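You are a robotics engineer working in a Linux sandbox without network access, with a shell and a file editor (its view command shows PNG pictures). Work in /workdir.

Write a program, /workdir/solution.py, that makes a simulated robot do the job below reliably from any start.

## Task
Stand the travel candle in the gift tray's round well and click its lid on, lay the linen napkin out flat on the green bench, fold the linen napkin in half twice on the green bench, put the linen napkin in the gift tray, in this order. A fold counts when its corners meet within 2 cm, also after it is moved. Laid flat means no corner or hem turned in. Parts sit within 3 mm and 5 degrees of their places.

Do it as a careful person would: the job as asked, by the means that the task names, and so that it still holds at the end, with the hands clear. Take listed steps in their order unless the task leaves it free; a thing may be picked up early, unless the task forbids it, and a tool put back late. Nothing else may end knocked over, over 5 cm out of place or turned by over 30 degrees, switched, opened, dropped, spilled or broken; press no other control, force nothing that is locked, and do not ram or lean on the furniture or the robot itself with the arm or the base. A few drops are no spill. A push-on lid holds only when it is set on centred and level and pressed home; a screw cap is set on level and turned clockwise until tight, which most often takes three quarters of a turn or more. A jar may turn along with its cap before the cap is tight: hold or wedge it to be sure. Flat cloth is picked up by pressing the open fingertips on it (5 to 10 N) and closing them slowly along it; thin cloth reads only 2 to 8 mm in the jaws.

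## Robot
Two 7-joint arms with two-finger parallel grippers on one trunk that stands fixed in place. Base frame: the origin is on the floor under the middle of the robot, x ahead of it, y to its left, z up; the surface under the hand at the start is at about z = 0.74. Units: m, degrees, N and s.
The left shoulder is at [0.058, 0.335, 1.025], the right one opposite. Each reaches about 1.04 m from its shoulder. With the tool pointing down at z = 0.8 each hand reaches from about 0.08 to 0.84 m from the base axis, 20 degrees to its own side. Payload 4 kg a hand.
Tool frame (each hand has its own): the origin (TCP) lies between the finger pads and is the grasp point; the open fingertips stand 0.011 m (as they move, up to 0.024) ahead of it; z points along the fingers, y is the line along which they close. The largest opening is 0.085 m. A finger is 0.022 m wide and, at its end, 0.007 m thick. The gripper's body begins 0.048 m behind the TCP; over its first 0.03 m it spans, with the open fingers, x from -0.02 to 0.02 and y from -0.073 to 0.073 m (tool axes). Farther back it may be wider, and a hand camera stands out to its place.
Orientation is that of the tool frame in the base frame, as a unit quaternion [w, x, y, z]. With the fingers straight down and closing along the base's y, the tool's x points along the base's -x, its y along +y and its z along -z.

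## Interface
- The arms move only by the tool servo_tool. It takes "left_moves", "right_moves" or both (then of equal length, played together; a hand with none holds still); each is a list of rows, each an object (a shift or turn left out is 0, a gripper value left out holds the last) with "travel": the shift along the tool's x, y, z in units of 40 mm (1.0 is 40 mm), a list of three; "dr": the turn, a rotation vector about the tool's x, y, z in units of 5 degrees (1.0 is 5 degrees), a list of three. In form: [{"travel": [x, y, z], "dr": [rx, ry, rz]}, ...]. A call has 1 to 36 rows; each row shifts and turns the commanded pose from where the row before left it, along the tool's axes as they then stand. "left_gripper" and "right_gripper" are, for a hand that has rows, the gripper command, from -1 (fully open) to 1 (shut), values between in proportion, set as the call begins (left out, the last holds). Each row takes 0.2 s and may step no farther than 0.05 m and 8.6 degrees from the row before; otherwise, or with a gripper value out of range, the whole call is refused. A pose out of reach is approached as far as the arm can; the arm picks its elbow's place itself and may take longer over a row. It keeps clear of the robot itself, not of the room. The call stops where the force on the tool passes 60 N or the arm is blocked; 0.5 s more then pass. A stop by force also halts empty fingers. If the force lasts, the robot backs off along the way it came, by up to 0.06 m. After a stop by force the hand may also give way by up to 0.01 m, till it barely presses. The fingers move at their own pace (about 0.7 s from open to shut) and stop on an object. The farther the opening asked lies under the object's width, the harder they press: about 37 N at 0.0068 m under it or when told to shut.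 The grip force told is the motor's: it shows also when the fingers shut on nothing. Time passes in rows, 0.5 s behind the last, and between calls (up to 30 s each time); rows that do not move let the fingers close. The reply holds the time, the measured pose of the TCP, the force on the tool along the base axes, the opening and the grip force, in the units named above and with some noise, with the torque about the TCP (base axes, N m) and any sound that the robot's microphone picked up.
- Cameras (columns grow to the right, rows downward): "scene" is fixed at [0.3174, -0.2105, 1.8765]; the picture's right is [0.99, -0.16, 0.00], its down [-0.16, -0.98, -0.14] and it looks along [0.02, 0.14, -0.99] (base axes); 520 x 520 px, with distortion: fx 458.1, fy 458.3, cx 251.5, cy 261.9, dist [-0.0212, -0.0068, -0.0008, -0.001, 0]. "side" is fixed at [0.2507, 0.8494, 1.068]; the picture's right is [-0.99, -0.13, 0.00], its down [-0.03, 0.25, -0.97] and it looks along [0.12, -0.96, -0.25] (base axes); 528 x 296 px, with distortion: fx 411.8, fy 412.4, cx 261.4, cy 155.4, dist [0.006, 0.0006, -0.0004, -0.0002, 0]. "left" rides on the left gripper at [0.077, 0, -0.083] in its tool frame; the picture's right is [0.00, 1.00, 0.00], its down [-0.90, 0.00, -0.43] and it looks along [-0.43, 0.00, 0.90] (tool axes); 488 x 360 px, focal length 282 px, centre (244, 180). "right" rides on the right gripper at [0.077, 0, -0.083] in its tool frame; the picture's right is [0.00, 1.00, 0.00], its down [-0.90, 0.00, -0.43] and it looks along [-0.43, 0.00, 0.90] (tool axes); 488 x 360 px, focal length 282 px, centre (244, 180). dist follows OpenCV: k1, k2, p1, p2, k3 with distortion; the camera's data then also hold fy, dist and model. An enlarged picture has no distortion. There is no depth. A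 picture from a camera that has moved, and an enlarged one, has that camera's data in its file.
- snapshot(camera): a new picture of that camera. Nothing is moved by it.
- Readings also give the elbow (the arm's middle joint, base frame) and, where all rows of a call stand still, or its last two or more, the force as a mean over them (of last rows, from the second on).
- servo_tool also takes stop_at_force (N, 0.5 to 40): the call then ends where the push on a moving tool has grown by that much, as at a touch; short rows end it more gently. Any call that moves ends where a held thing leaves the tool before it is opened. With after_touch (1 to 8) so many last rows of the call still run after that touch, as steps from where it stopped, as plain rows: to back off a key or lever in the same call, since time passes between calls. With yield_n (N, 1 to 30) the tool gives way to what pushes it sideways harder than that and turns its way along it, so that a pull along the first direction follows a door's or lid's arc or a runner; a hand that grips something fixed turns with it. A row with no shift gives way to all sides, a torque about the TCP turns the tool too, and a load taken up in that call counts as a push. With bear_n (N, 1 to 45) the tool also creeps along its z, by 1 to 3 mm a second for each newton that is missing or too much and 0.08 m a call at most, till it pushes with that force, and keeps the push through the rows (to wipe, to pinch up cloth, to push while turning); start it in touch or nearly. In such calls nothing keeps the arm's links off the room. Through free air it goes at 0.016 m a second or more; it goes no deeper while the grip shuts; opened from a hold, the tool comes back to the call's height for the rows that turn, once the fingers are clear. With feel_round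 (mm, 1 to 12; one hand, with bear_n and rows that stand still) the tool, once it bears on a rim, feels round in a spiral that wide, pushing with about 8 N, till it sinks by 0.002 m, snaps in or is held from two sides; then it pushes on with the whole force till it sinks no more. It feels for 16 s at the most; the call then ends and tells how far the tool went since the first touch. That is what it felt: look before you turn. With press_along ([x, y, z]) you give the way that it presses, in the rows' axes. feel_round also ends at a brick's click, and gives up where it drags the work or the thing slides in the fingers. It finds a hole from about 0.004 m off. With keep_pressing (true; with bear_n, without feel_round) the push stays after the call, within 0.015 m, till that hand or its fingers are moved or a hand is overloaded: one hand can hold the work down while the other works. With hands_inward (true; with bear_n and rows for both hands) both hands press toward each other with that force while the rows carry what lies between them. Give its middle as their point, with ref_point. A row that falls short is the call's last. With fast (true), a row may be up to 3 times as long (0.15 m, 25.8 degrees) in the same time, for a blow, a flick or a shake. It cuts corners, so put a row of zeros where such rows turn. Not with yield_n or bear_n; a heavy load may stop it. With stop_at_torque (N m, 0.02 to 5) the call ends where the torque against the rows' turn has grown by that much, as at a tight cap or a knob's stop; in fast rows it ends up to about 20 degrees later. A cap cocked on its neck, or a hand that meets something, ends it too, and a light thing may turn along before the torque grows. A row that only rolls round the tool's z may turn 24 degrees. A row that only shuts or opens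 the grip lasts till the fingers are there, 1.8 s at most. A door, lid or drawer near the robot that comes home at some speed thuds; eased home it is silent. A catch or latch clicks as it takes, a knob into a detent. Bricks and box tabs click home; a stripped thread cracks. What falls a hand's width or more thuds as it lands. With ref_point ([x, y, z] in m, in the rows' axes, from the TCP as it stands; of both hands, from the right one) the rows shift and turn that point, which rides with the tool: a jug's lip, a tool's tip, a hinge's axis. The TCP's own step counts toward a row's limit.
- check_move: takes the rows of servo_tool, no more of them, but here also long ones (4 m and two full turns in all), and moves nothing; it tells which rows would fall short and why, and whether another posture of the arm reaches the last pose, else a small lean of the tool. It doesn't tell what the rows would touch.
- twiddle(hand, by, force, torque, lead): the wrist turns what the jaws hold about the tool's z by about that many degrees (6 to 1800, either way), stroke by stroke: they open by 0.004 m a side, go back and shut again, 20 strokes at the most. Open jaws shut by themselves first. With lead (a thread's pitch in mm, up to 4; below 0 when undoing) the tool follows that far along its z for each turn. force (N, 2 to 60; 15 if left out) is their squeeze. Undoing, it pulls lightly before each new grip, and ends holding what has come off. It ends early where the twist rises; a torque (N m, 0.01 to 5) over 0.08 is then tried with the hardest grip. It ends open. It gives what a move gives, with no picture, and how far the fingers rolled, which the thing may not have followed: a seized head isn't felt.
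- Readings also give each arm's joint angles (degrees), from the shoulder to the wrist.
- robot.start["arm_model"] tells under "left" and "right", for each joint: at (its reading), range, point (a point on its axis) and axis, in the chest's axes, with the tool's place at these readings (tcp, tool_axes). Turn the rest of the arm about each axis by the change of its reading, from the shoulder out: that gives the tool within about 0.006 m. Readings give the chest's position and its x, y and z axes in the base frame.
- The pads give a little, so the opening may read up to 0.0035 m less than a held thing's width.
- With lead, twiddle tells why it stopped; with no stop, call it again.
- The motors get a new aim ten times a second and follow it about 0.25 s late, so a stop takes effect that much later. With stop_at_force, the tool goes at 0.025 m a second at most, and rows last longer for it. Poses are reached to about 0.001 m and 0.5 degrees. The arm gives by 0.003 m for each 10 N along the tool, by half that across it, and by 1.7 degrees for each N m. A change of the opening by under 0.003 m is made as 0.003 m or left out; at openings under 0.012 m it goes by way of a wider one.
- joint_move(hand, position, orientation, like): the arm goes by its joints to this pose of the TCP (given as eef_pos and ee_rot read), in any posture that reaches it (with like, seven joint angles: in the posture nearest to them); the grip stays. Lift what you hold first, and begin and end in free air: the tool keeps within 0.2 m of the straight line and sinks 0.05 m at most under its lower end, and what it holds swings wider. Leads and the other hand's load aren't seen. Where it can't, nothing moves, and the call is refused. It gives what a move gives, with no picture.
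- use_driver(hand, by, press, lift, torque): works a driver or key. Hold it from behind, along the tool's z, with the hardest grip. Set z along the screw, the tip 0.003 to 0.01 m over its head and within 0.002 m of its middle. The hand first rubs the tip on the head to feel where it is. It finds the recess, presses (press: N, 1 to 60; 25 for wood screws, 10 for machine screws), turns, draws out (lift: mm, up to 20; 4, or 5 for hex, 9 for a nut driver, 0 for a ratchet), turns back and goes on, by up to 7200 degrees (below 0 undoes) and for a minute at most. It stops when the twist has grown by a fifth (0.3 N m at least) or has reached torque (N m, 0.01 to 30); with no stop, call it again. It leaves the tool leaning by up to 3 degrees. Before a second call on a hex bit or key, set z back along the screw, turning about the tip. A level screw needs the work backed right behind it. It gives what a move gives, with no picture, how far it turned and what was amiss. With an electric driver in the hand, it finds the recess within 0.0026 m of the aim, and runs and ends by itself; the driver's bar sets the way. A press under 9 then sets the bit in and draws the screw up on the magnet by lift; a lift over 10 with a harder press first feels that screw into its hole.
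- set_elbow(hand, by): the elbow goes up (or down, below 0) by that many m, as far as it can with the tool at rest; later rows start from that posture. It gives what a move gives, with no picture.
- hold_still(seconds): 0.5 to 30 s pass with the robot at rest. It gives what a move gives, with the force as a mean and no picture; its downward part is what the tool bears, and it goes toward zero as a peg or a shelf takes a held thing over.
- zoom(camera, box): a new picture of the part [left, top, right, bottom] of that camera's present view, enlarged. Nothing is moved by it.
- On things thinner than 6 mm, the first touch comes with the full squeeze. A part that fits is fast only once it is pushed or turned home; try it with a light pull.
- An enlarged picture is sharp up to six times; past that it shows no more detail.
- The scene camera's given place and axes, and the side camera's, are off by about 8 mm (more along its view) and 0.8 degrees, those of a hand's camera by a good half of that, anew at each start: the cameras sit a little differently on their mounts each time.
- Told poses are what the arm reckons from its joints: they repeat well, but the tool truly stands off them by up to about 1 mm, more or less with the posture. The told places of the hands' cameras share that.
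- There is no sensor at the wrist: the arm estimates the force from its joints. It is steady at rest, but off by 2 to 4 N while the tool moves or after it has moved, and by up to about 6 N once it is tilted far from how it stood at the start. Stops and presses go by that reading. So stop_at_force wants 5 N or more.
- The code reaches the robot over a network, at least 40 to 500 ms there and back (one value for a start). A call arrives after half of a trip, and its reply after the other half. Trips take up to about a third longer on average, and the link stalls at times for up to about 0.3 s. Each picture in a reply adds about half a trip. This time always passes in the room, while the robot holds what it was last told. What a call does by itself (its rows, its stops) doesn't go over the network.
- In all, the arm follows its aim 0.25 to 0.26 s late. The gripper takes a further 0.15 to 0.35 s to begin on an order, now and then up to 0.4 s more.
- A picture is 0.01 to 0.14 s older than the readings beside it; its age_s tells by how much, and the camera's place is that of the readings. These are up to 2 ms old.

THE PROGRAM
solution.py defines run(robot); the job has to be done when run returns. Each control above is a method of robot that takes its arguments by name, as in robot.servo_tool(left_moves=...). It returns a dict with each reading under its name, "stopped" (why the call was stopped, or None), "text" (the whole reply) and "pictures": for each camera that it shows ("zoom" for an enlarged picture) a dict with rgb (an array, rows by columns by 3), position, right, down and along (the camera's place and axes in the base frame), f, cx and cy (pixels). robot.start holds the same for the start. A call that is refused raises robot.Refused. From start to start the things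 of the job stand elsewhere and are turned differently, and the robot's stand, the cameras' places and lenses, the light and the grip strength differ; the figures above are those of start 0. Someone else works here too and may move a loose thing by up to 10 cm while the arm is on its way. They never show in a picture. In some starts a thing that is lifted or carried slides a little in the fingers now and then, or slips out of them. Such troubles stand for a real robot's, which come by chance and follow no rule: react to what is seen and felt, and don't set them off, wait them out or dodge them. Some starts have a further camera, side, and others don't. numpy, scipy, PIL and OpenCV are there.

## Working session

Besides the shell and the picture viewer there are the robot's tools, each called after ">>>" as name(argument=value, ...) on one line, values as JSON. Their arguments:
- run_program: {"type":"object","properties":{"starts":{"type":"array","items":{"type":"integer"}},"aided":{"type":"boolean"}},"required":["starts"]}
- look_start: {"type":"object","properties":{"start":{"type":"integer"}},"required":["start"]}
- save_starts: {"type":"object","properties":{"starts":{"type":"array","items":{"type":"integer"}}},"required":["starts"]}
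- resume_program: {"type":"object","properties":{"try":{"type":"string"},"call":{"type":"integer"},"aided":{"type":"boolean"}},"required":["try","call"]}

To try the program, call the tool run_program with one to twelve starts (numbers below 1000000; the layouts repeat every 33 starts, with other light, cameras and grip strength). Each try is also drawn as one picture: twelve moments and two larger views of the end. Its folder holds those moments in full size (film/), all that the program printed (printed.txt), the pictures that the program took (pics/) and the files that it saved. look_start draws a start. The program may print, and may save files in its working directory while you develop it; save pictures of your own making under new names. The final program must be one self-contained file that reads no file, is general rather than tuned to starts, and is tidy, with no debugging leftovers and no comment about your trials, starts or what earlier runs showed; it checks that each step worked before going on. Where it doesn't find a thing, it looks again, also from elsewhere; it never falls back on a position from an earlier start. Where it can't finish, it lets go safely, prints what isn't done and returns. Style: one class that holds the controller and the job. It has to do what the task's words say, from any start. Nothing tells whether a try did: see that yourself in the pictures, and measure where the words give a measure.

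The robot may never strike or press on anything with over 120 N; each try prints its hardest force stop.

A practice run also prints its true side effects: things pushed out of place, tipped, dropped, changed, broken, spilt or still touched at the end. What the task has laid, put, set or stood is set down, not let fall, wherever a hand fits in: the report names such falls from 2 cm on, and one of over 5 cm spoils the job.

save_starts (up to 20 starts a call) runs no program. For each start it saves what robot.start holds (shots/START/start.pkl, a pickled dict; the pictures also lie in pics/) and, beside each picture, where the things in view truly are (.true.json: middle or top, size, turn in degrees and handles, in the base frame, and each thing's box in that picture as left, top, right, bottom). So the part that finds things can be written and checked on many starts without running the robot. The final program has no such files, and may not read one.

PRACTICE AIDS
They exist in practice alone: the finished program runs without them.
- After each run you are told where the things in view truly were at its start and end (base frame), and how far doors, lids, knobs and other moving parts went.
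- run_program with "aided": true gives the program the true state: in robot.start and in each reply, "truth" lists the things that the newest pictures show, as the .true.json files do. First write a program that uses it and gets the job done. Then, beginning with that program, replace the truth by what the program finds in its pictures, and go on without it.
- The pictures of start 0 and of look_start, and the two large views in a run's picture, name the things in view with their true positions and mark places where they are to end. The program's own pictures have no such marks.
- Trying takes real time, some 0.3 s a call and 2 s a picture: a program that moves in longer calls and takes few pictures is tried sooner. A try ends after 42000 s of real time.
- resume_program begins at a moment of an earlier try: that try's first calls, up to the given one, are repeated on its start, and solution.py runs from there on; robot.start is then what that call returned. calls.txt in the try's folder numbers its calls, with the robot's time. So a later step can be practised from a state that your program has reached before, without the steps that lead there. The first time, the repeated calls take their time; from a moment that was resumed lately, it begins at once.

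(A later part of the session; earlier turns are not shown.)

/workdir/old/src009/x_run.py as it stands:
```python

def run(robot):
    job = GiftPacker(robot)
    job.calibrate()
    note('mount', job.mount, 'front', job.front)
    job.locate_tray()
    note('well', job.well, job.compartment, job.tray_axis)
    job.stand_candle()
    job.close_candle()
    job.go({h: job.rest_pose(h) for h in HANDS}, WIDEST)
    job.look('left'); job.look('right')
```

```bash
cd /workdir && cat src/e_job.py
```

```text
    # ------------------------------------------------------------------- handling the cloth

    def tips(self, hand):
        """The middle of the fingertips, with its height counted from the bench."""
        p = self.at(hand)
        return p[:3] + axes(p)[:, 2] * tip_ahead(self.width(hand)) - [0, 0, BENCH]

    def has_cloth(self, hand):
        return 0.0005 < self.width(hand) < 0.02

    def park(self, hand):
        self.go({hand: pose((0.36, SIDE[hand] * 0.42), 1.0, SIDE[hand] * 200)})

    def off_tray(self, points):
        """How far points of the bench lie from the tray."""
        local = (points[..., :2] - self.tray) @ np.array([self.tray_axis, turned(self.tray_axis, 90)]).T
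        return (np.abs(local) - TRAY_SIZE / 2).max(-1)

    def compartment(self):
        return self.tray + COMPARTMENT_OFFSET * self.tray_axis

    def workplace(self):
        """The middle of the place for the spread napkin: beside the tray, where both hands reach."""
        return np.array([max(self.front + 0.205, 0.525), max(self.tray[1] + TRAY_SIZE[1] / 2 + 0.225, 0.0)])

    def see_napkin(self):
        """The napkin on the bench, seen from two sides."""
        def find(views, middle, span, cell):
            points = grid_around(middle, span, cell, BENCH + 0.002)
            return find_napkin(views, points, self.off_tray(points) > 0.012)

        for _ in range(5):
            middle = self.napkin
            both = {h: reaching(h, middle + [0, SIDE[h] * 0.13], 1.06, SIDE[h] * 265) for h in HANDS}
            if length(middle - SHOULDER['right'][:2]) < 0.78 and middle[1] < 0.22 and self.try_go(both, WIDEST):
                views = [self.look(hand) for hand in HANDS]
            else:
                views = []
                self.park('right')
                for aside in (0.1, -0.1):
                    self.go({'left': reaching('left', middle + [-0.03, aside], 1.07, 180, lean=(10, 0))}, WIDEST)
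                    views.append(self.look('left'))
            found = find(views, middle, 0.4, 0.0015) or self.survey(lambda view: find([view], view['at'], 0.6, CELL))
            if found is None:
                break
            self.napkin = frame(found['outline']).mean(0)
            if length(self.napkin - middle) < (0.15 if found['whole'] else 0.03):
                return found
        raise RuntimeError('the napkin is not found')

    def gather(self, grips):
        """Comes down to each hand's pose and closes the fingers along the cloth; tells whether every hand has it."""
        self.move({hand: shifted(p, z=0.006) for hand, p in grips.items()}, 0.02)
        self.move(grips, 0.006)
        self.hold(grips, 6, bear_n=8)
        self.hold(grips, 2, bear_n=8, width=0.005)
        self.squeeze(grips)
        return all(self.has_cloth(hand) for hand in grips)

    def pinch(self, grips, opening=PINCH):
        """Pinches up the cloth from each hand's pose, and tells whether every hand has it; else lets it go."""
        if self.try_go({hand: shifted(p, z=0.04) for hand, p in grips.items()}, opening) and self.gather(grips):
            return True
        self.release(grips, opening)
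        return False

    def squeeze(self, hands):
        """Shuts the fingers on the cloth; those that stop with a light grip take it anew."""
        self.hold(hands, width=0)
        weak = [hand for hand in hands if self.now[hand + '_grasp_force'] < 9.5]
        if weak:
            self.hold(weak, width=max(map(self.width, weak)) + 0.003)
            self.hold(weak, width=0)

    def release(self, hands, opening=PINCH):
        self.hold(hands, width=opening)
        self.move({hand: lifted(hand, self.at(hand)) for hand in hands})

    def stroke(self, shifts, **options):
        """Shifts the hands over the bench while their fingertips press on it."""
        self.move({hand: shifted(self.at(hand), xy) for hand, xy in shifts.items()}, 0.006, rows=4, bear_n=6, **options)

    def stance(self, hands):
        """How the cloth is held: x, y and height of the middle between the hands, the heading of the line from
        the right hand to the left (a single hand's yaw), and half their distance."""
        first, last = self.tips(hands[0]), self.tips(hands[-1])
        angle = 90 + wrap(heading(first - last) - 90) if len(hands) > 1 else self.at(hands[0])[3]
        return np.array([*(first + last) / 2, angle, length((first - last)[:2]) / 2])

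    def sweep(self, hands, stances, step=0.03, **options):
        """Takes the hands that hold the cloth through the stances, and tells whether they all still have it."""
        stances = [self.stance(hands), *map(np.array, stances)]
        steps = np.vstack([np.linspace(a, b, 7)[1:] for a, b in zip(stances, stances[1:])])
        start, paths = {hand: SIDE[hand] * self.at(hand)[3] for hand in hands}, {hand: [] for hand in hands}
        for x, y, z, angle, half in steps:
            yaws = {hand: SIDE[hand] * np.clip(yaw + SIDE[hand] * (angle - stances[0][3]), min(yaw, 50), max(yaw, 290))
                    for hand, yaw in start.items()}
            lean, way = [np.interp(x, [0.12, 0.31], [-35, 0]), 0], toward(angle)
            poses = kept_apart(lambda splay: {
                h: touching(h, [x, y] + SIDE[h] * half * way, yaws[h], z, lean - SIDE[h] * splay * way) for h in hands},
                np.interp(half, [0.08, 0.11], [10, 0]) * (len(hands) - 1))
            for hand in hands:
                paths[hand].append(poses[hand])
        self.move(paths, step, **options)
        return all(self.has_cloth(hand) for hand in hands)

    # ------------------------------------------------------------------ spreading the napkin

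    def pinches(self, hand, outline, point, angle, opening):
        """The ways to pinch near a point of the outline, as (cost, pose); angle is the yaw that suits best."""
        ways = []
        for turn in np.arange(0, 180, 22.5):
            spot, off = pinch_spot(outline, point, toward(angle + turn + 90), opening)
            for yaw in angle + turn + np.arange(-540, 361, 180):
                p = pinching(hand, spot, yaw, opening)
                later = SIDE[hand] * (yaw + 90 - angle)
                if 30 < SIDE[hand] * yaw < 295 and length(p[4:]) < 45 and self.off_tray(spot) > opening / 2 + 0.02:
                    ways.append((off + 0.025 * abs(math.sin(math.radians(turn))) + length(p[4:]) / 2500
                                 + max(abs(later - 170) - 120, 0) / 2000, p))
        return ways

    def choose_grips(self, napkin, opening, shunned, sideways):
        """Where to pinch next: away from the shunned points and, if sideways, rather at a side of the last lay.

        Gives the hands' poses; the way along x that lays the napkin down without turning it over, or 0 for a
        heap; and whether both hands take the edge that trailed last.
        """
        outline = napkin['outline']
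        trailing = (outline[:, 0] * self.laid).max() - outline[:, 0] * self.laid
        opened, spread = area(outline) > OPENED, area(outline) > 0.05
        weights = (0, 5) if opened else (-4, 5) if sideways else (2, 5)
        pairs = [(score - 0.5 * sum(length(v['at'] - m) < 0.06 for v in (a, b) for m in shunned), a, b)
                 for score, a, b in ranked_pairs(napkin, trailing, weights)]
        pairs = sorted(pairs, key=lambda pair: -pair[0])[:10]
        best, choice = pairs[0][0] - 2.2 if pairs else 0, None
        for score, a, b in pairs:
            for ends, way in (((a, b), -1), ((b, a), 1)):
                angle = 90 + wrap(heading(ends[0]['at'] - ends[1]['at']) - 90)
                merit = score - (abs(angle - 90) / 170) ** 2 + way * (0.4 if opened else 0.2 * spread)
                if abs(angle - 90) > 105 or merit - 0.7 < best:
                    continue
                ways = [[(cost, p, arm_balls(h, p)) for cost, p in self.pinches(h, outline, v['at'], angle, opening)]
                        for h, v in zip(HANDS, ends)]
                for (cost, p, balls), (other_cost, q, others) in itertools.product(*ways):
                    worth = merit - 10 * (cost + other_cost)
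                    if worth > best and length((p - q)[:2]) > 0.145 and gap(balls, others) > 0.012:
                        best, choice = worth, ({'left': p, 'right': q}, way * spread,
                                               trailing[[a['index'], b['index']]].min() > 0.12)
        if choice:
            return choice
        single = [(cost - 0.05 * v['square'] + 0.05 * sum(length(v['at'] - m) < 0.06 for m in shunned), hand, p)
                  for v in vertices(outline) for hand in HANDS
                  for cost, p in self.pinches(hand, outline, v['at'], 90, opening)]
        if not single:
            raise RuntimeError('the napkin lies out of reach')
        _, hand, p = min(single, key=lambda way: way[0])
        return {hand: p}, 0, False

    def over_edge(self, hanging, end):
        """The way (x, height) that lowers cloth of this length beyond the bench's front edge and draws it onto
        the bench from there, so that no hem can turn under."""
        edge = self.front - BENCH_RIM
        back = min(0.06, edge - 0.15)
        return [(edge - back, hanging + 0.03), (edge - back / 2, 0.65 * hanging), (edge + 0.37 * hanging, 0.47 * hanging),
                (min(edge + hanging + 0.04, end - 0.025), 0.03)]

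    def trail_out(self, hands, way):
        """Lifts the pinched napkin, stretches it between the hands and lays it down by drawing it along x.

        Gives half the distance between the hands, or None where a hand loses the cloth.
        """
        (x, y), now = self.workplace(), self.stance(hands)
        angle, half = 90 if len(hands) > 1 else now[3], max(now[4] - 0.006, 0)
        near, rise = max(x - 0.26, 0.28), 0.16 if self.off_tray(now) > 0 else 0.38
        if not self.sweep(hands, [(*now[:2], rise, now[3], half), (x + 0.04 if way < 0 else near, y, 0.38, angle, half)], 0.04):
            return None
        if len(hands) > 1:
            now = self.stance(hands)
            if not self.sweep(hands, [(*now[:4], 0.24)], 0.002 if now[4] > 0.12 else 0.003, stop_at_force=5):
                return None
            half = self.stance(hands)[4] - 0.003
        y += max(half - 0.165, 0)
        neat = way and half < 0.175
        way, height = way if neat else 1, 0.325 if neat and half > WHOLE_HEM else 0.41
        end = x + (0.14 * way + 0.02 if neat else 0.2 if len(hands) > 1 else 0.25)
        start = end + 0.39 if way < 0 else near
        path = [(start, height), (start + 0.12 * way, min(height - 0.04, 0.33)), (end - 0.02 * way, 0.033), (end + 0.01 * way, 0.025)]
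        if neat and way > 0:
            path = self.over_edge(max(height - 0.03, 0.33), end) + path[-1:]
        path = [(at, y, z, angle, half) for at, z in path]
        if not (self.sweep(hands, path[:1], 0.035) and self.sweep(hands, path[1:])):
            return None
        self.sweep(hands, [(end, y, 0.002 if neat else 0.012, angle, half)], 0.006)
        if neat:
            self.hold(hands, 4, bear_n=6)
            self.stroke(dict.fromkeys(hands, (0.012 * way, 0)), width=PINCH)
            self.stroke({hand: (0.018 * way, SIDE[hand] * 0.004) for hand in hands})
        self.held = [self.tips(hand)[:2] - [0.02 * way, 0] for hand in hands]
        self.release(hands)
        self.napkin, self.laid = np.array([x + 0.02 + 0.02 * way, y]), way
        return half

    def lay_anew(self, hands, way):
        """Lays the pinched napkin out, with one hand if the other loses it; gives half the hands' distance."""
        hands = list(hands)
        while hands:
            half = self.trail_out(hands, way if len(hands) > 1 else 0)
            if half is not None:
                return half
            for hand in [h for h in hands if not self.has_cloth(h)]:
                hands.remove(hand)
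                self.release([hand])
                self.park(hand)
        self.laid = 0
        return 0

    def draw(self, outline, side):
        """Draws the napkin a little toward one side of its frame, which rolls out what is tucked under behind."""
        box = frame(outline)
        middle, ends = box.mean(0), np.roll(box, -side, 0)[:2]
        way = unit(ends.mean(0) - middle)
        places = ({'left': ends[0], 'right': ends[1]}, {'right': ends.mean(0)},
                  {'left': ends[1], 'right': ends[0]}, {'left': ends.mean(0)})[side]
        room = (outline[:, 0].min() - self.front, self.off_tray(outline).min(), 0.082, 0.1)[side] - 0.022
        shift, poses = np.clip(room, 0.012, 0.078) * way, {}
        for hand, place in places.items():
            spot = pinch_spot(outline, place + 0.033 * unit(middle - place), toward(0), 0.008)[0]
            poses[hand] = shifted(touching(hand, spot + shift * (side == 2), SIDE[hand] * 265, 0.004), -shift * (side == 2))
        self.go({hand: shifted(p, z=0.03) for hand, p in poses.items()}, 0.04 * (side % 2))
        self.move(poses, 0.009)
        self.hold(poses, 6, bear_n=6)
        self.stroke({hand: shift + [0, SIDE[hand] * 0.004] for hand in poses})
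        self.move({hand: lifted(hand, self.at(hand)) for hand in poses})
        self.napkin = middle + shift

    def iron(self, outline):
        """Strokes outward just over the places where the square is not full, which turns back what stands up."""
        middle = frame(outline).mean(0)
        for rim, edge in sorted(flaws(outline), key=lambda flaw: flaw[0][1]):
            hand = HANDS[int(rim[1] < min(middle[1], 0.15))]
            other, out = HANDS[hand == 'left'], unit(rim - edge)
            start, end = 2 * edge - rim - 0.018 * out, rim - 0.011 * out
            if self.off_tray(end) < 0.02:
                continue
            if SIDE[other] * (self.at(other)[1] - middle[1]) < 0.28:
                self.move({other: [lifted(other, self.at(other)),
                                   reaching(other, (0.45, middle[1] + SIDE[other] * 0.3), 1.0, self.at(other)[3])]})
            path = [touching(hand, xy, SIDE[hand] * 265, z) for xy, z in ((start, 0.035), (start, 0.005), (end, 0.005))]
            self.move({hand: [pose(self.at(hand), max(self.at(hand)[2], path[0][2]), path[0][3], self.at(hand)[4:]), path[0]]}, width=0)
            self.move({hand: path[1:]}, 0.009)
            self.hold([hand], 4, bear_n=5)
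            self.move({hand: shifted(self.at(hand), z=0.04)})

    def touch_up(self, outline, touches):
        """Draws or irons a napkin that lies nearly flat, if that isn't among the touches yet; tells whether it did."""
        lacks = np.roll(cKDTree(outline).query(square_rim(outline))[0].mean(1), 2) + [0, 0, 0, 0.001]
        lacks[[side for side in touches if side != 'iron']] = 0
        if not touches or lacks.max() > 0.007:
            touches.append(int(lacks.argmax()) if touches else 2 if self.laid < 0 else 0)
            self.draw(outline, touches[-1])
        elif 'iron' not in touches and 0 < len(flaws(outline)) < 6:
            touches.append('iron')
            self.iron(outline)
        else:
            return False
        return True

    def spread_napkin(self, napkin):
        """Works the napkin open till it lies as a full square, and gives its outline then."""
        missed, touches, before, sideways = [], [], 0, False
        while self.now['time_s'] < PATIENCE:
            outline = napkin['outline']
            if is_folded(outline, 0) and hollow(outline) < (0.008, 0.0105, HOLLOW[0])[min(len(touches), 2)]:
                return outline
            short, long = sides(frame(outline))
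            nearly = short > 0.275 and long > 0.325 and area(outline) > 0.93 * short * long
            if not (nearly and self.touch_up(outline, touches)):
                opening, touches = PINCH + 0.008 * min(len(missed), 2), []
                stalled = self.held if not nearly and abs(area(outline) - before) < 0.004 else []
                grips, way, trailed = self.choose_grips(napkin, opening, missed + 2 * stalled, sideways)
                for hand in set(HANDS) - set(grips):
                    self.park(hand)
                if self.pinch(grips, opening):
                    half = self.lay_anew(grips, way)
                    missed, before, sideways = [], area(outline), way and trailed and half < WHOLE_HEM
                else:
                    missed += [p[:2] for p in grips.values()]
            napkin = self.see_napkin()
        raise RuntimeError('the napkin does not come to lie flat')

    # --------------------------------------------------------------- folding and packing it

    def yaw_for(self, hand, angle):
        """The yaw, angle or its opposite, that has the camera outward or ahead."""
        return min(angle + np.arange(-540, 541, 180), key=lambda yaw: abs(SIDE[hand] * yaw - 210))

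    def fold(self, way, y):
        """Lifts the pinched middle line till both halves hang free, and lays them down along the way, which gives
        x, height and heading of the line between the hands."""
        now = self.stance(HANDS)
        half, (end, height) = now[4] - 0.002, way[-1][:2]
        lift = [(*now[:2], 0.1, now[3], half), (now[0] - 0.04, now[1], HANGING + 0.034, now[3], half)]
        path = [(x, y, z, angle, half) for x, z, angle in way]
        if self.sweep(HANDS, lift, 0.025) and self.sweep(HANDS, path[:1], 0.025) and self.sweep(HANDS, path[1:], 0.018):
            self.sweep(HANDS, [(end + 0.03 + height / 2, *path[-1][1:])], 0.007, width=0.035)
            self.move({hand: lifted(hand, self.at(hand)) for hand in HANDS})
            self.napkin, self.laid = np.array([end - HANGING + NAPKIN_SIDE / 4, y]), 0
        else:
            self.lay_anew(HANDS, 0)

    def fold_once(self, outline):
        """Takes the middles of the left and the right hem, and folds."""
        box = frame(outline)
        ends = [box[[0, 3]].mean(0), box[[1, 2]].mean(0)]
        across, last = heading(ends[0] - ends[1]), max(self.front + 0.03, 0.42) + HANGING
        if self.pinch({hand: pinching(hand, end - SIDE[hand] * 0.012 * toward(across), self.yaw_for(hand, across), PINCH)
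                       for hand, end in zip(HANDS, ends)}):
            way = self.over_edge(HANGING + 0.009, last) + [(last, 0.004)]
            self.fold([(x, z, 90) for x, z in way], max(self.workplace()[1], 0.02))

    def take_ridge(self, crease, hem, inset):
        """The left hand pinches the crease and lifts it, which raises a ridge in both layers, and the right hand
        shuts round that ridge at the hems; tells whether the left one got both layers."""
        out, span, yaw = unit(crease - hem), length(crease - hem) - inset, heading(crease - hem) - 180
        left = pinching('left', crease - inset * out, yaw + 360, PINCH, -12 * out)
        raised = shifted(left, (math.sqrt(span ** 2 - RIDGE * (RIDGE + PINCH)) - span) * out, RIDGE)
        right = kept_apart(lambda lean: {'left': shifted(raised, -0.004 * out),
                                         'right': touching('right', hem + 0.014 * out, yaw, 0.009, lean * out)}, 19)['right']
        if not (self.try_go({'left': shifted(left, z=0.04), 'right': shifted(right, -0.012 * out, 0.035)}, PINCH)
                and self.gather({'left': left}) and self.width('left') > TWO_LAYERS):
            return False
        self.move({'left': raised}, 0.015)
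        self.hold(['right'], width=0.066)
        self.move({'right': right}, 0.012)
        for width in (0.04, 0.022, 0.008):
            self.hold(['right'], width=width)
        self.squeeze(['right'])
        self.move({'left': shifted(left, z=0.05), 'right': touching('right', self.tips('right')[:2], yaw, 0.052, 12 * out)}, 0.015)
        return True

    def low_over_edge(self):
        """The way (x, height, heading) that lowers four layers beyond the bench's front edge and draws them low
        over it, so that each is pulled straight by its own weight. Where the gap to the robot's stand is narrow,
        the hands sway till all hems have dropped into it. The right hand, which holds deeper, keeps a little behind."""
        edge = self.front - BENCH_RIM
        middle, sway = max(edge - 0.06, (STAND_EDGE + edge) / 2 + 0.008), np.interp(edge - STAND_EDGE, [0.03, 0.12], [0.045, 0])
        lowering = [(middle + (-1) ** k * sway, z, 90) for k, z in enumerate(np.linspace(HANGING - 0.004, 0.086, 9))]
        return [(middle + sway, HANGING + 0.039, 90), *lowering, (middle, 0.075, 90), (middle, 0.035, 90),
                (edge, 0.02, 84), (edge + 0.035, 0.016, 77), (edge + 0.195, 0.016, 77)]

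    def fold_again(self, outline, inset):
        """Takes the middle line of both layers, the left hand so far in from the crease, and folds."""
        if not self.take_ridge(*middle_line(outline), inset):
            if self.has_cloth('left'):
                self.stroke({'left': (0, 0)}, width=PINCH)
            self.release(HANDS)
        elif TWO_LAYERS < self.width('right') < BUNCHED:
            self.fold(self.low_over_edge(), self.workplace()[1] - 0.035)
        else:
            self.lay_anew(HANDS, 0)

    def scoop(self, edge, out, yaw):
        """One finger holds the folded napkin down while the other pushes its crease up against it."""
        opening = BITE + 0.009
        p = pinching('right', edge + (opening / 2 - BITE) * out, yaw, opening, -3.5 * out)
        self.go({'right': shifted(p, z=0.04)}, opening)
        self.move({'right': shifted(p, z=0.012)}, 0.02)
        self.move({'right': shifted(p, z=0.002)}, 0.005)
        self.hold(['right'], 7, bear_n=8)
        start = self.at('right')
        for width in [*np.arange(opening - 0.008, 0.014, -0.007), 0.005]:
            xy = start[:2] - (opening - max(width, 0.008)) / 2 * out
            self.move({'right': shifted(self.at('right'), xy - self.at('right')[:2])}, rows=2, bear_n=8, width=width)
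        self.squeeze(['right'])
        return self.width('right') > TWO_LAYERS

    def unscoop(self, out):
        """Sets the scooped crease down and lets it go, with the inner finger staying where it is."""
        self.hold(['right'], 5, bear_n=5)
        for width in np.linspace(self.width('right'), 0.024, 3)[1:]:
            shift = (width - self.width('right')) / 2 * out
            self.move({'right': shifted(self.at('right'), shift)}, rows=2, bear_n=5, width=width)
        self.move({'right': lifted('right', self.at('right'))})

    def unfold(self, outline, corner, floor=BENCH):
        """Pinches the folded napkin at the corner where the hems meet and lays it out anew; tells whether it did."""
        box = frame(outline)
        out = unit(box[corner] - box.mean(0))
        spot = pinch_spot(outline, box[corner] - 0.04 * out, out, PINCH)[0]
        grip = pinching('right', spot, self.yaw_for('right', heading(out) + 90), PINCH)
        self.park('left')
        if not self.pinch({'right': shifted(grip, z=floor - BENCH + 0.002)}):
            return False
        self.lay_anew(['right'], 0)
        return True

    def look_into_tray(self):
        self.go({'right': reaching('right', self.compartment() - [0.03, 0], 1.0, -180, lean=(10, 0))}, WIDEST)
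        return self.look('right')

    def see_in_tray(self, empty):
        """The outline of the napkin in the tray, given a view of the empty tray; or None."""
        points = grid_around(self.compartment(), 0.16, 0.001, TRAY_FLOOR + 0.005)
        return find_newcomer(empty, self.look_into_tray(), points)

    def within_tray(self, outline):
        """The outline as far as it lies between the compartment's walls."""
        ways = np.array([self.tray_axis, turned(self.tray_axis, 90)])
        local = (outline - self.compartment()) @ ways.T
        return self.compartment() + np.clip(local, -COMPARTMENT_SIDE / 2, COMPARTMENT_SIDE / 2) @ ways

    def is_packed(self, outline):
        return has_size(outline, 2) and np.abs(outline - self.within_tray(outline)).max() < 0.005

    def draw_into_tray(self, outline):
        """Draws the folded napkin by its crease over the rim into the tray; tells whether the hand got hold of it."""
        middle, way = self.compartment(), turned(self.tray_axis, 90)
        way, box = -np.sign(way[1]) * way, frame(outline)
        out = turned(unit(box[3] - box[2]), -90)
        edge = outline[np.linalg.norm(outline - box[2:].mean(0), axis=1).argmin()]
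        turn, yaw, ahead = wrap(heading(way) - heading(out)), heading(out) - 90, NAPKIN_SIDE / 4 - BITE + 0.004
        if not self.scoop(edge, out, yaw):
            self.unscoop(out)
            return False
        centre, gate, path = box.mean(0), middle - 0.19 * way, []
        bend = centre + out * cross(gate - centre, way) / cross(out, way)
        for t in np.linspace(0.1, 1, 10):
            on_curve, swung = (1 - t) ** 2 * centre + 2 * t * (1 - t) * bend + t ** 2 * gate, turn * min(1.3 * t, 1)
            path.append((*(on_curve + (ahead + 0.01) * turned(out, swung)), min(0.02 + 0.1 * t, 0.055), yaw + swung, 0))
        inward = [(*(middle + s * way), z, yaw + turn, 0)
                  for s, z in ((-0.06, 0.055), (0, 0.028), (ahead - 0.01, 0.014), (ahead, 0.013))]
        if self.sweep(['right'], path, 0.015) and self.sweep(['right'], inward, 0.015):
            self.unscoop(way)
        else:
            self.release(['right'])
        self.napkin = (centre + self.tips('right')[:2]) / 2
        return True

    def put_in_tray(self, outline):
        """Puts the folded napkin in the tray and tells whether it lies neatly there; if not, takes it out again."""
        self.park('left')
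        self.locate_tray()
        empty = self.look_into_tray()
        outline = self.see_in_tray(empty) if self.draw_into_tray(outline) else None
        if outline is not None and self.is_packed(outline):
            return True
        while outline is not None and self.now['time_s'] < PATIENCE:
            outline = None if self.unfold(self.within_tray(outline), 0, TRAY_FLOOR) else self.see_in_tray(empty)
        return False

    def pack_napkin(self):
        """Spreads the napkin, folds it twice and puts it in the tray; whatever comes out untidy is done anew."""
        self.napkin = self.workplace() + [0.1, 0.3]
        napkin = self.see_napkin()
        while self.now['time_s'] < PATIENCE:
            self.fold_once(self.spread_napkin(napkin))
            napkin = self.see_napkin()
            for inset in (0.0105, 0.008, 0.005):
                if is_folded(napkin['outline'], 1):
                    self.fold_again(napkin['outline'], inset)
                    napkin = self.see_napkin()
            if is_folded(napkin['outline'], 2):
                if self.put_in_tray(napkin['outline']):
                    return
                napkin = self.see_napkin()
            if not self.laid and sides(frame(napkin['outline']))[1] < 0.26:
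                self.unfold(napkin['outline'], 1)
                napkin = self.see_napkin()
        raise RuntimeError('the napkin does not come to lie neatly folded in the tray')

    # ------------------------------------------------------------------------- the whole job

    def stand_back(self):
        """Sets down whatever a hand still holds, and lifts the open hands clear."""
        for hand in HANDS:
            if self.width(hand) > 0.0005 and self.now[hand + '_grasp_force'] > 5:
                here = self.at(hand)
                self.move({hand: shifted(here, z=BENCH + 0.025 - here[2])}, 0.005, stop_at_force=6)
            self.let_go(hand)

    def run(self):
        steps = [('stand the candle in the well', self.stand_candle), ('click its lid on', self.close_candle),
                 ('lay the napkin flat, fold it twice and put it in the tray', self.pack_napkin)]
        for k, (_, step) in enumerate(steps):
            try:
                step()
            except (RuntimeError, self.robot.Refused) as trouble:
                print(f'Stopped: {trouble}. Not done: {"; ".join(name for name, _ in steps[k:])}.')
                self.stand_back()
                return
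        print('The candle stands closed in the well, and the napkin lies folded in the tray.')
```

```bash
cd /workdir && cat src/d_job.py
```

```text
# ---------------------------------------------------------------------- controller and job

class GiftPacker:
    """Moves the two arms and does the job step by step; a step that can't be done raises RuntimeError."""

    def __init__(self, robot):
        self.robot, self.now = robot, robot.start
        self.mat = dict.fromkeys(HANDS)
        self.mount = dict.fromkeys(HANDS, np.zeros(6))
        self.front = self.well = self.tray = self.tray_axis = self.napkin = None
        # The way along x in which the napkin was last laid out, and where the hands then let it go.
        self.laid, self.held = 0, []
        self.clicked = False

    # ------------------------------------------------------------------------------ moving

    def at(self, hand):
        """The hand's measured pose."""
        position, (w, x, y, z) = self.now[hand + '_eef_pos'], self.now[hand + '_ee_rot']
        tool = Rotation.from_quat([x, y, z, w]).as_matrix()
        lean = unit(tool[:2, 2]) * math.degrees(math.atan2(length(tool[:2, 2]), -tool[2, 2]))
        yaw = -heading((axes(pose(position, 0, 0, lean)).T @ tool)[:2, 0])
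        wound = heading(position - SHOULDER[hand]) + SIDE[hand] * (180 - self.now[hand + '_joint angles'][6])
        return pose(position, position[2], wound + wrap(yaw - wound), lean)

    def width(self, hand):
        return self.now[hand + '_width']

    def is_at(self, hand, p):
        miss = self.at(hand) - p
        return length(miss[:3]) < 0.004 and abs(wrap(miss[3])) + length(miss[4:]) < 4

    def move(self, paths, step=0.048, turn=8.3, width=None, rows=1, **options):
        """Takes the hands together through their waypoints, and tells what stopped them, if anything."""
        ways = [np.vstack([self.at(hand), path]) for hand, path in paths.items()]
        ways = np.array([np.pad(w, ((0, max(map(len, ways)) - len(w)), (0, 0)), 'edge') for w in ways])
        legs = np.diff(ways, axis=1)
        need = np.maximum(np.linalg.norm(legs[..., :3], axis=2) / step,
                          (np.abs(legs[..., 3]) + np.linalg.norm(legs[..., 4:], axis=2)) / turn).max(0)
        knots = np.append(0, np.cumsum(need + 1e-6))
        count, moves = max(rows, math.ceil(knots[-1] - 1e-3)), {}
        for hand, way in zip(paths, ways):
            way = np.column_stack([np.interp(np.linspace(0, knots[-1], count + 1), knots, c) for c in way.T])
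            moves[hand] = [{'travel': (axes(a).T @ (b - a)[:3] / 0.04).tolist(),
                            'dr': (Rotation.from_matrix(axes(a).T @ axes(b)).as_rotvec(degrees=True) / 5).tolist()}
                           for a, b in zip(way, way[1:])]
            if width is not None:
                options[hand + '_gripper'] = float(np.clip(1 - 2 * width / WIDEST, -1, 1))
        for k in range(0, count, 36):
            self.now = self.robot.servo_tool(**{h + '_moves': m[k:k + 36] for h, m in moves.items()}, **options)
            self.clicked |= 'snap' in self.now['text'] or 'click' in self.now['text']
            if self.now['stopped']:
                return self.now['stopped']
        return None

    def hold(self, hands, rows=1, **options):
        return self.move({hand: self.at(hand) for hand in hands}, rows=rows, **options)

    def try_go(self, targets, width=None):
        """Takes empty hands to their poses, a long way through free air; tells whether they got there."""
        far = [h for h, p in targets.items() if length((p - self.at(h))[:2]) > 0.07 or abs((p - self.at(h))[3]) > 30]
        low = [h for h in far if self.at(h)[2] < FREE_AIR - 0.01]
        if low:
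            self.move({hand: lifted(hand, self.at(hand)) for hand in low})
        for hand in far:
            p = lifted(hand, targets[hand])
            x, y, z, w = Rotation.from_matrix(axes(p)).as_quat()
            with contextlib.suppress(self.robot.Refused):
                self.now = self.robot.joint_move(hand=hand, position=p[:3].tolist(), orientation=[w, x, y, z],
                                                 like=elbow_up(hand, p))
        if not all(self.is_at(h, p) and (width is None or abs(self.width(h) - width) < 0.003) for h, p in targets.items()):
            self.move({h: [lifted(h, p) if h in far else p, p] for h, p in targets.items()}, width=width)
        return all(self.is_at(hand, p) for hand, p in targets.items())

    def go(self, targets, width=None):
        if not (self.try_go(targets, width) or self.try_go(targets, width)):
            raise RuntimeError(f'the {" or ".join(targets)} hand does not get where it should')

    # ----------------------------------------------------------------------------- looking

    def look(self, hand):
        picture = self.robot.snapshot(camera=hand)['pictures'][hand]
        view = remount(make_view(picture, hand, self.mat[hand]), self.mount[hand])
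        self.mat[hand] = view['mat']
        return view

    def calibrate(self):
        """Finds the bench's front edge and how the cameras sit on the hands, from views of the mat."""
        self.go({hand: pose((0.36, SIDE[hand] * 0.22), 1.1, SIDE[hand] * 10) for hand in reversed(HANDS)}, WIDEST)
        views = [self.look(hand) for hand in HANDS]
        x = min(find_front(views) + 0.2, 0.58)
        for yaw, z in ((190, 0.92), (100, 0.92), (10, 0.9), (10, 1.0)):
            self.go({hand: pose((x, SIDE[hand] * 0.23), z, SIDE[hand] * yaw) for hand in HANDS}, WIDEST)
            views += [self.look(hand) for hand in HANDS]
        self.mount = mount_errors(views)
        self.front = find_front([remount(view, self.mount[view['hand']]) for view in views])

    def survey(self, finder):
        """Looks over the bench from one place after another till finder, given a view, finds something."""
        for ahead, aside, z in ((0.05, 0.25, 1.1), (0.0, 0.4, 1.05), (0.15, 0.15, 1.05), (0.2, 0.35, 1.0)):
            self.go({h: reaching(h, (max(self.front + ahead, 0.3), SIDE[h] * min(aside, 0.3 + 0.1 * SIDE[h])), z, SIDE[h] * 15)
                     for h in HANDS}, WIDEST)
            for hand in HANDS:
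                found = finder(self.look(hand))
                if found is not None:
                    return found
        return None

    def inspect(self, hand, kind, guess, yaw):
        """Looks closely at a round thing from just above, and gives the middle of its top or None."""
        target = reaching(hand, guess[:2] + 0.05 * toward(yaw), max(guess[2] + 0.07, 0.845), yaw)
        self.go({hand: target}, 0.076)
        return spot_round(self.look(hand), kind, guess, 0.014)

    def locate_tray(self):
        """Finds the tray's well and compartment."""
        middle = self.tray
        for z in (1.1, 1.12, 1.15, 1.08):
            if middle is None:
                middle = self.survey(lambda view: find_tray(view)[0] if view['hand'] == 'right' else None)
            if middle is None:
                break
            self.go({'right': reaching('right', middle + [0, 0.015], z, -90)})
            view = self.look('right')
            middle, axis = find_tray(view)
            if axis is None:
                continue
            if self.tray_axis is None:
                self.tray_axis = max(axis, -axis, key=lambda way: fit_round(
                    view, 'well', np.append(middle + WELL_OFFSET * way, TRAY_TOP), 0.012)[1])
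            self.tray_axis = axis * np.sign(self.tray_axis @ axis)
            self.tray, self.well = middle, middle + WELL_OFFSET * self.tray_axis
            return
        raise RuntimeError('the gift tray is not found')

    # ---------------------------------------------------------------------- candle and lid

    def room_map(self, view):
        """Points of the bench and how far each lies from the nearest thing on it that the view shows."""
        points = grid((self.front, -0.7), (self.front + 0.6, 0.75), 2 * CELL, BENCH + 0.01)
        return points[..., :2], depth(~shrink(bench_map([view], points)[1], 1)) * 2 * CELL

    def roomy_yaw(self, hand, top, view):
        """The yaw at which the open fingers have most room beside a part."""
        points, room = self.room_map(view)

        def cost(turn):
            fingers = [top[:2] + reach * toward(SIDE[hand] * turn + 90) for reach in (-0.06, 0.06)]
            free = min(0.02, *(room.flat[np.linalg.norm(points - f, axis=2).argmin()] for f in fingers))
            uneven = abs(axes(reaching(hand, top, BENCH + 0.025, SIDE[hand] * turn))[2, 1])
            return turn / 8000 + uneven / 2 - free

        return SIDE[hand] * min(range(20, 171, 15), key=cost)

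    def relay_spot(self, view):
        """A bare place near the bench's front that both hands reach."""
        points, room = self.room_map(view)
        far = np.max([np.linalg.norm(points - SHOULDER[hand][:2], axis=2) for hand in HANDS], 0)
        inside = np.minimum(points[..., 0] - self.front, points[..., 1] - self.well[1] - TRAY_SIZE[1] / 2)
        score = np.minimum(np.minimum(room, inside), 0.09) - 0.1 * far - (far > 0.65)
        return points.reshape(-1, 2)[score.argmax()]

    def route(self, start, end, view):
        """Points of a short way over the bench from start to end that keeps off what lies between."""
        points, room = self.room_map(view)
        room[np.linalg.norm(points - start, axis=2) < 0.05] = 1
        room[points[..., 1] < self.well[1] + TRAY_SIZE[1]] = 1

        def cost(way):
            cells = np.clip((way - points[0, 0]) / (2 * CELL), 0, np.array(room.shape) - 1).astype(int)
            crowded = np.clip(0.05 - room[tuple(cells.T)], 0, None)
            return np.linalg.norm(np.diff(way, axis=0), axis=1) @ (1 + 200 * crowded[1:])

        low, high = np.minimum(start, end), np.maximum(start, end) + 0.02
        vias = [(start + end) / 2, *grid((self.front + 0.03, low[1]), high, 0.02, 0)[..., :2].reshape(-1, 2)]
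        return min((np.vstack([np.linspace(start, via, 25), np.linspace(via, end, 25)]) for via in vias), key=cost)

    def holds(self, hand, kind):
        return abs(self.width(hand) - ROUND[kind]['width']) < 0.004 and self.now[hand + '_grasp_force'] > 5

    def let_go(self, hand):
        for _ in range(2):
            if self.width(hand) < 0.07:
                self.hold([hand], width=0.076)
        self.move({hand: lifted(hand, self.at(hand))})

    def pick(self, hand, kind, guess, yaw):
        """Grips the candle or lid by its sides, and gives the middle of its top in the tool's axes, or None."""
        shape = ROUND[kind]
        top = self.inspect(hand, kind, guess, yaw)
        if top is None:
            return None
        grip = reaching(hand, top, top[2] - shape['height'] + shape['tips'] + tip_ahead(shape['width']), yaw)
        self.move({hand: shifted(grip, z=top[2] + 0.035 - grip[2])})
        self.move({hand: grip}, 0.005, stop_at_force=12)
        between = spot_round(self.look(hand), kind, top, 0.008)
        if self.is_at(hand, grip) and between is not None and length(between - top) < 0.005:
            self.hold([hand], width=shape['width'] - 0.008)
            if self.holds(hand, kind):
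                return axes(grip).T @ (top - self.at(hand)[:3]) * [1, 0, 1]
        self.let_go(hand)
        return None

    def carry(self, hand, kind, held, way, yaw):
        """Carries the held part low along the way, and higher near the well; tells whether it got there."""
        here, lift = self.at(hand), held[2] + ROUND[kind]['height']
        feet = np.interp(np.linalg.norm(way - self.well, axis=1), [0.08, 0.14], [ROUND[kind]['over'], TRAY_TOP + 0.008])
        path = [pose(xy, foot + lift, turn, turned(here[4:], turn - here[3]))
                for xy, foot, turn in zip(way, feet, np.interp(range(len(way)), [10, 40], [here[3], yaw]))]
        self.move({hand: path}, 0.035)
        return self.holds(hand, kind) and self.is_at(hand, path[-1])

    def set_down(self, hand, kind, held, xy, floor, rim):
        """Lowers the held part onto the floor at xy; where it lands on a rim instead, feels round for the way in."""
        p, tool = self.at(hand), axes(self.at(hand))
        seen = fit_round(self.look(hand), kind, p[:3] + tool @ held, 0.012, [tool[:, 2], np.zeros(3)])[0]
        slid = (seen - p[:3]) @ tool[:, 2] - held[2]
        foot = tool @ (held + [0, 0, slid if 0.0045 < abs(slid) < 0.011 else 0]) - [0, 0, ROUND[kind]['height']]
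        down = pose(xy - foot[:2], floor - foot[2], p[3], p[4:])
        misses = grid_around((0, 0), 0.006, 0.0003, 0)[..., :2]
        belief = np.exp(-(misses ** 2).sum(-1) / (2 * 0.0015 ** 2))
        for _ in range(12):
            aim = shifted(down, misses.reshape(-1, 2)[blur(belief, 3).argmax()])
            over = shifted(aim, z=rim - floor + 0.006)
            self.move({hand: [pose(self.at(hand), max(over[2], self.at(hand)[2]), p[3], p[4:]),
                              pose(over, max(over[2], self.at(hand)[2]), p[3], p[4:]), over]}, 0.02, rows=2)
            self.move({hand: shifted(aim, z=-0.008)}, 0.002, stop_at_force=6)
            if not self.holds(hand, kind):
                return False
            if rim == floor or self.at(hand)[2] - down[2] < (rim - floor) / 2:
                return True
            belief[np.linalg.norm(misses - (self.at(hand) - down)[:2], axis=-1) < 0.0012] *= 0.1
        return False

    def transfer(self, hand, kind, top, view, to_well):
        """Takes the candle or lid from where it is to the well, or to a place where the right hand gets it."""
        shape, yaw = ROUND[kind], SIDE[hand] * 70
        held = self.pick(hand, kind, top, self.roomy_yaw(hand, top, view))
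        if held is None:
            return False
        if to_well and self.carry(hand, kind, held, self.route(top[:2], self.well + 0.06 * toward(yaw), view), yaw):
            self.move({hand: shifted(self.at(hand), z=max(0.0, 0.835 - self.at(hand)[2]))})
            seat = spot_round(self.look(hand), shape['seat'], np.append(self.well, shape['rim']), 0.012)
            if seat is not None:
                self.well = seat[:2]
                if self.set_down(hand, kind, held, self.well, shape['floor'], shape['rim']):
                    self.let_go(hand)
                    return True
        if self.holds(hand, kind):
            spot = self.relay_spot(view)
            self.carry(hand, kind, held, self.route(self.at(hand)[:2], spot, view), yaw)
            if self.holds(hand, kind):
                self.set_down(hand, kind, held, self.at(hand)[:2], BENCH, BENCH)
        self.let_go(hand)
        return False

    def bring(self, kind):
        """Finds the candle or lid and sets it in its place at the well, by way of the left hand if need be."""
        def finder(view):
            top = find_round(view, kind)
            return None if top is None else (top, view)

        for _ in range(8):
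            found = self.survey(finder)
            if found is None:
                break
            top, view = found
            if length((top - SHOULDER['right'])[:2]) > 0.66:
                self.transfer('left', kind, top, view, False)
                continue
            self.go({'left': pose((0.3, 0.5), 1.05, 40)})
            if not self.transfer('right', kind, top, view, True):
                self.locate_tray()
                continue
            top = self.inspect('right', kind, np.append(self.well, ROUND[kind]['floor'] + ROUND[kind]['height']), -70)
            if top is not None and length(top[:2] - self.well) < 0.005:
                self.well = top[:2] if kind == 'candle' else self.well
                return
            if top is not None:
                self.transfer('right', kind, top, view, False)
        raise RuntimeError(f'the {kind} does not get to its place')

    def stand_candle(self):
        self.calibrate()
        self.locate_tray()
        self.bring('candle')

    def close_candle(self):
        """Sets the lid on the candle and presses it home with the shut fingertips."""
        self.clicked = False
        self.bring('lid')
        seated = pose(self.well, ROUND['lid']['floor'] + ROUND['lid']['height'] + tip_ahead(0), -70)
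        self.go({'right': shifted(seated, z=0.025)}, 0)
        self.hold(['right'], width=0)
        for deeper in (0.0, 0.0015, 0.003):
            self.move({'right': shifted(seated, z=-0.005)}, 0.003, stop_at_force=8)
            self.hold(['right'], 8, bear_n=45)
            if deeper and not self.clicked:
                self.move({'right': shifted(self.at('right'), z=-deeper)}, rows=3)
            home = self.clicked or deeper == 0.003 and self.at('right')[2] < seated[2]
            self.move({'right': shifted(seated, z=0.03)})
            if home:
                return
        raise RuntimeError('the lid does not click on')
```

```bash
cd /workdir && cat src/x_log.py src/x_run.py; cat src/dev.py | head -80
```

```text
import time
PATIENCE = 1300
T0 = __T0__


def minutes():
    return (time.time() - T0) / 60


EXCESS, HOLLOW = (0.009, 0.009, 0.014), (0.013, 0.021, 0.024)


class Logged(GiftPacker):
    def report(self, tag, outline, *more):
        t = self.robot.thing('linen napkin')
        c = np.array(t['own_corners']) if t else np.zeros((4, 3))
        g = [length(c[i] - c[j]) for i, j in itertools.combinations(range(4), 2)]
        note(tag, np.round(sides(frame(outline)) * 1e3).astype(int), 'h%.0f' % (hollow(outline) * 1e3), 'a%.3f' % area(outline),
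             t and t['lies_open'], t and 'top%.0f' % (t['top_z'] * 1e3 - 740),
             np.array([v * 1e3 for v in g if v < 0.15 and t and t['lies_open'] < 0.56]).round().astype(int), *more)

    def see_napkin(self):
        global PATIENCE
        note('MINUTES', minutes())
        if minutes() > 50:
            PATIENCE = 0
        found = super().see_napkin()
        note('SEE')
        self.report('STATE', found['outline'])
        return found

    second, count = False, None

    def mark(self, tag):
        self.look('right')
        note('MARK', tag)

    def fold_once(self, outline):
        self.second = False
        super().fold_once(outline)

    def fold(self, way, y):
        note('W lifted', *('%.1f' % (self.width(h) * 1e3) for h in HANDS))
        if not self.second:
            return super().fold(way, y)
        self.mark('lifted')
        now = self.stance(HANDS)
        half, (end, height) = now[4] - 0.002, way[-1][:2]
        ok, middle = True, way[-4][0]
        for k, (name, sway, last) in enumerate((('A', 1, 77), ('B', 0.6, 85), ('C', 1, 70))):
            path = [(middle + (x - middle) * sway if i < len(way) - 4 else x, y, z, 90 + (angle - 90) * (90 - last) / 13, half)
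                    for i, (x, z, angle) in enumerate(way)]
            if k == 2:
                path = [(*p[:3], 90 + (p[3] - 90) * (13 / 20 if int(self.now['time_s']) % 2 else 1), half) for p in path]
                name = 'C%.0f' % path[-1][3]
            now = self.stance(HANDS)
            lift = [(now[0] - 0.04 * (k > 0), now[1], 0.1, now[3], half), (now[0] - 0.04 - 0.06 * (k > 0), now[1], HANGING + 0.034, now[3], half)]
            ok = ok and self.sweep(HANDS, lift, 0.025) and self.sweep(HANDS, path[:1], 0.025)
            if k == 0:
                self.mark('free')
            ok = ok and self.sweep(HANDS, path[1:-3], 0.018)
            self.mark('hanging')
            ok = ok and self.sweep(HANDS, path[-3:], 0.018)
            self.mark('pass%d%s' % (k, name))
        if ok:
            self.sweep(HANDS, [(end + 0.03 + height / 2, *path[-1][1:])], 0.007, width=0.035)
            self.move({hand: lifted(hand, self.at(hand)) for hand in HANDS})
            self.napkin, self.laid = np.array([end - HANGING + NAPKIN_SIDE / 4, y]), 0
        else:
            self.lay_anew(HANDS, 0)

    def squeeze(self, hands):
        super().squeeze(hands)
        note('W', *('%.1f/%.0f' % (self.width(h) * 1e3, self.now[h + '_grasp_force']) for h in hands))
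        if self.second and list(hands) == ['left']:
            self.mark('pinched')

    def hold(self, hands, rows=1, **options):
        stopped = super().hold(hands, rows, **options)
        if options.get('width') == 0.066:
            self.mark('tent')
        return stopped

    def pinch(self, grips, opening=PINCH):
        got = super().pinch(grips, opening)
        if not got:
            note('EMPTY')
        return got

    def choose_grips(self, *a):
        c = super().choose_grips(*a)
        d = c[0]['left'] - c[0]['right'] if len(c[0]) > 1 else (0, 1)
        note('CHOICE', 0, 0, '(%d,%s,%.0f)' % (c[1], 'FT'[bool(c[2])], heading(d)))
        return c

    def trail_out(self, *a):
        half = super().trail_out(*a)
        note('LOST') if half is None else note('half', half)
        return half

    def draw(self, outline, side):
        note('DRAW', side)
        super().draw(outline, side)

    def iron(self, outline):
        note('IRON', 'x', len(flaws(outline)))
        super().iron(outline)

    def spread_napkin(self, napkin):
        outline = super().spread_napkin(napkin)
        note('FLAT ')
        return outline

    def fold_again(self, outline, inset):
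        note('FOLD2', inset)
        self.second = True
        super().fold_again(outline, inset)
        self.second = False

    def scoop(self, *a):
        got = super().scoop(*a)
        self.mark('scooped')
        note('W scoop', got)
        return got

    def unscoop(self, out):
        self.mark('drawn')
        super().unscoop(out)

    def unfold(self, *a):
        note('FIX unfold')
        return super().unfold(*a)

    def is_packed(self, outline):
        good = super().is_packed(outline)
        self.report('TRAY', outline, good, np.abs(outline - self.within_tray(outline)).max(), self.now['time_s'])
        view = self.look('right')
        uv = project(view, np.column_stack([frame(outline), np.full(4, 0.75)]))
        lo, hi = np.clip(uv.min(0) - 8, 0, None), np.minimum(uv.max(0) + 8, (488, 360))
        with contextlib.suppress(self.robot.Refused):
            self.robot.zoom(camera='right', box=[int(v) for v in (*lo, *hi)])
        return minutes() > 36 or self.now['time_s'] > 950

    def pack_napkin(self):
        self.robot.parts = False
        note('mount', self.mount, 'front', self.front)
        note('lid at 0 well', self.well)
        note('VARIANT', self.front, 'tray', self.tray, self.tray_axis)
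        super().pack_napkin()


def run(robot):
    Logged(robot).run()


def run(robot):
    GiftPacker(robot).run()


# ---------------------------------------------------------------- development wrapper
import pickle as _pickle, time as _time, traceback as _tb, builtins as _bi


class _Logged:
    def __init__(self, robot):
        self._r, self.start, self.Refused, self.n = robot, robot.start, robot.Refused, 0
        self.log = open('log.txt', 'w', buffering=1)
        self.dump = open('calls.pkl', 'wb')
        self.truth = robot.start.get('truth')
        self._save('start', {}, robot.start)

    def _save(self, name, kw, r):
        r = dict(r)
        r['pictures'] = {c: dict(p, rgb=cv2.imencode('.png', p['rgb'])[1]) for c, p in r.get('pictures', {}).items()}
        _pickle.dump((name, kw, r), self.dump); self.dump.flush()

    def __getattr__(self, name):
        def call(**kw):
            t = _time.time()
            r = getattr(self._r, name)(**kw)
            self.n += 1
            self._save(name, kw, r)
            if r.get('truth') and r.get('pictures'): self.truth = r['truth']
            args = {k: (len(v) if k.endswith('moves') else np.round(v, 3).tolist() if not isinstance(v, (str, bool)) else v) for k, v in kw.items()}
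            s = f'#{self.n} {name} {args} real {_time.time() - t:.0f}'
            if 'time_s' in r:
                s += f" t={r['time_s']}"
                for h in ('left', 'right'):
                    if h + '_moves' in kw or kw.get('hand') == h:
                        s += f" | {h[0]} {r[h + '_eef_pos']} F{r[h + '_wrist_force']} w{r[h + '_width']} g{r[h + '_grasp_force']}"
                extra = [l for l in r['text'].split('\n') if not l.startswith(('time_s', 'left_', 'right_', 'chest', 'left joints', 'right joints'))]
                if extra: s += ' || ' + ' / '.join(extra)
            elif name == 'check_move':
                s += ' ' + r['text']
            elif r.get('truth'):
                for o in r['truth']:
                    if o['name'] == 'linen napkin': s += f" nap {o['own_corners']} open {o['lies_open']} top {o['top_z']}"
                    elif o['name'].startswith('travel') and getattr(self, 'parts', True): s += f" {o['name'][-3:]} {o['centre']} tilt {o['tilt']}"
            self.log.write(s + '\n')
            return r
        return call

    def thing(self, name):
        for o in self.truth or []:
            if o['name'] == name: return o


_LOG = []


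def note(*a):
    s = ' '.join(str(np.round(x, 4).tolist()) if isinstance(x, (np.ndarray, np.floating, float)) else str(x) for x in a)
    if _LOG: _LOG[0].write('    ' + s + '\n')
    else: _bi.print('    ' + s)


_run = run


def run(robot):
    r = _Logged(robot)
    _LOG[:] = [r.log]
    try:
        _run(r)
    except Exception:
        note(_tb.format_exc())
        print(_tb.format_exc()[-400:])
```

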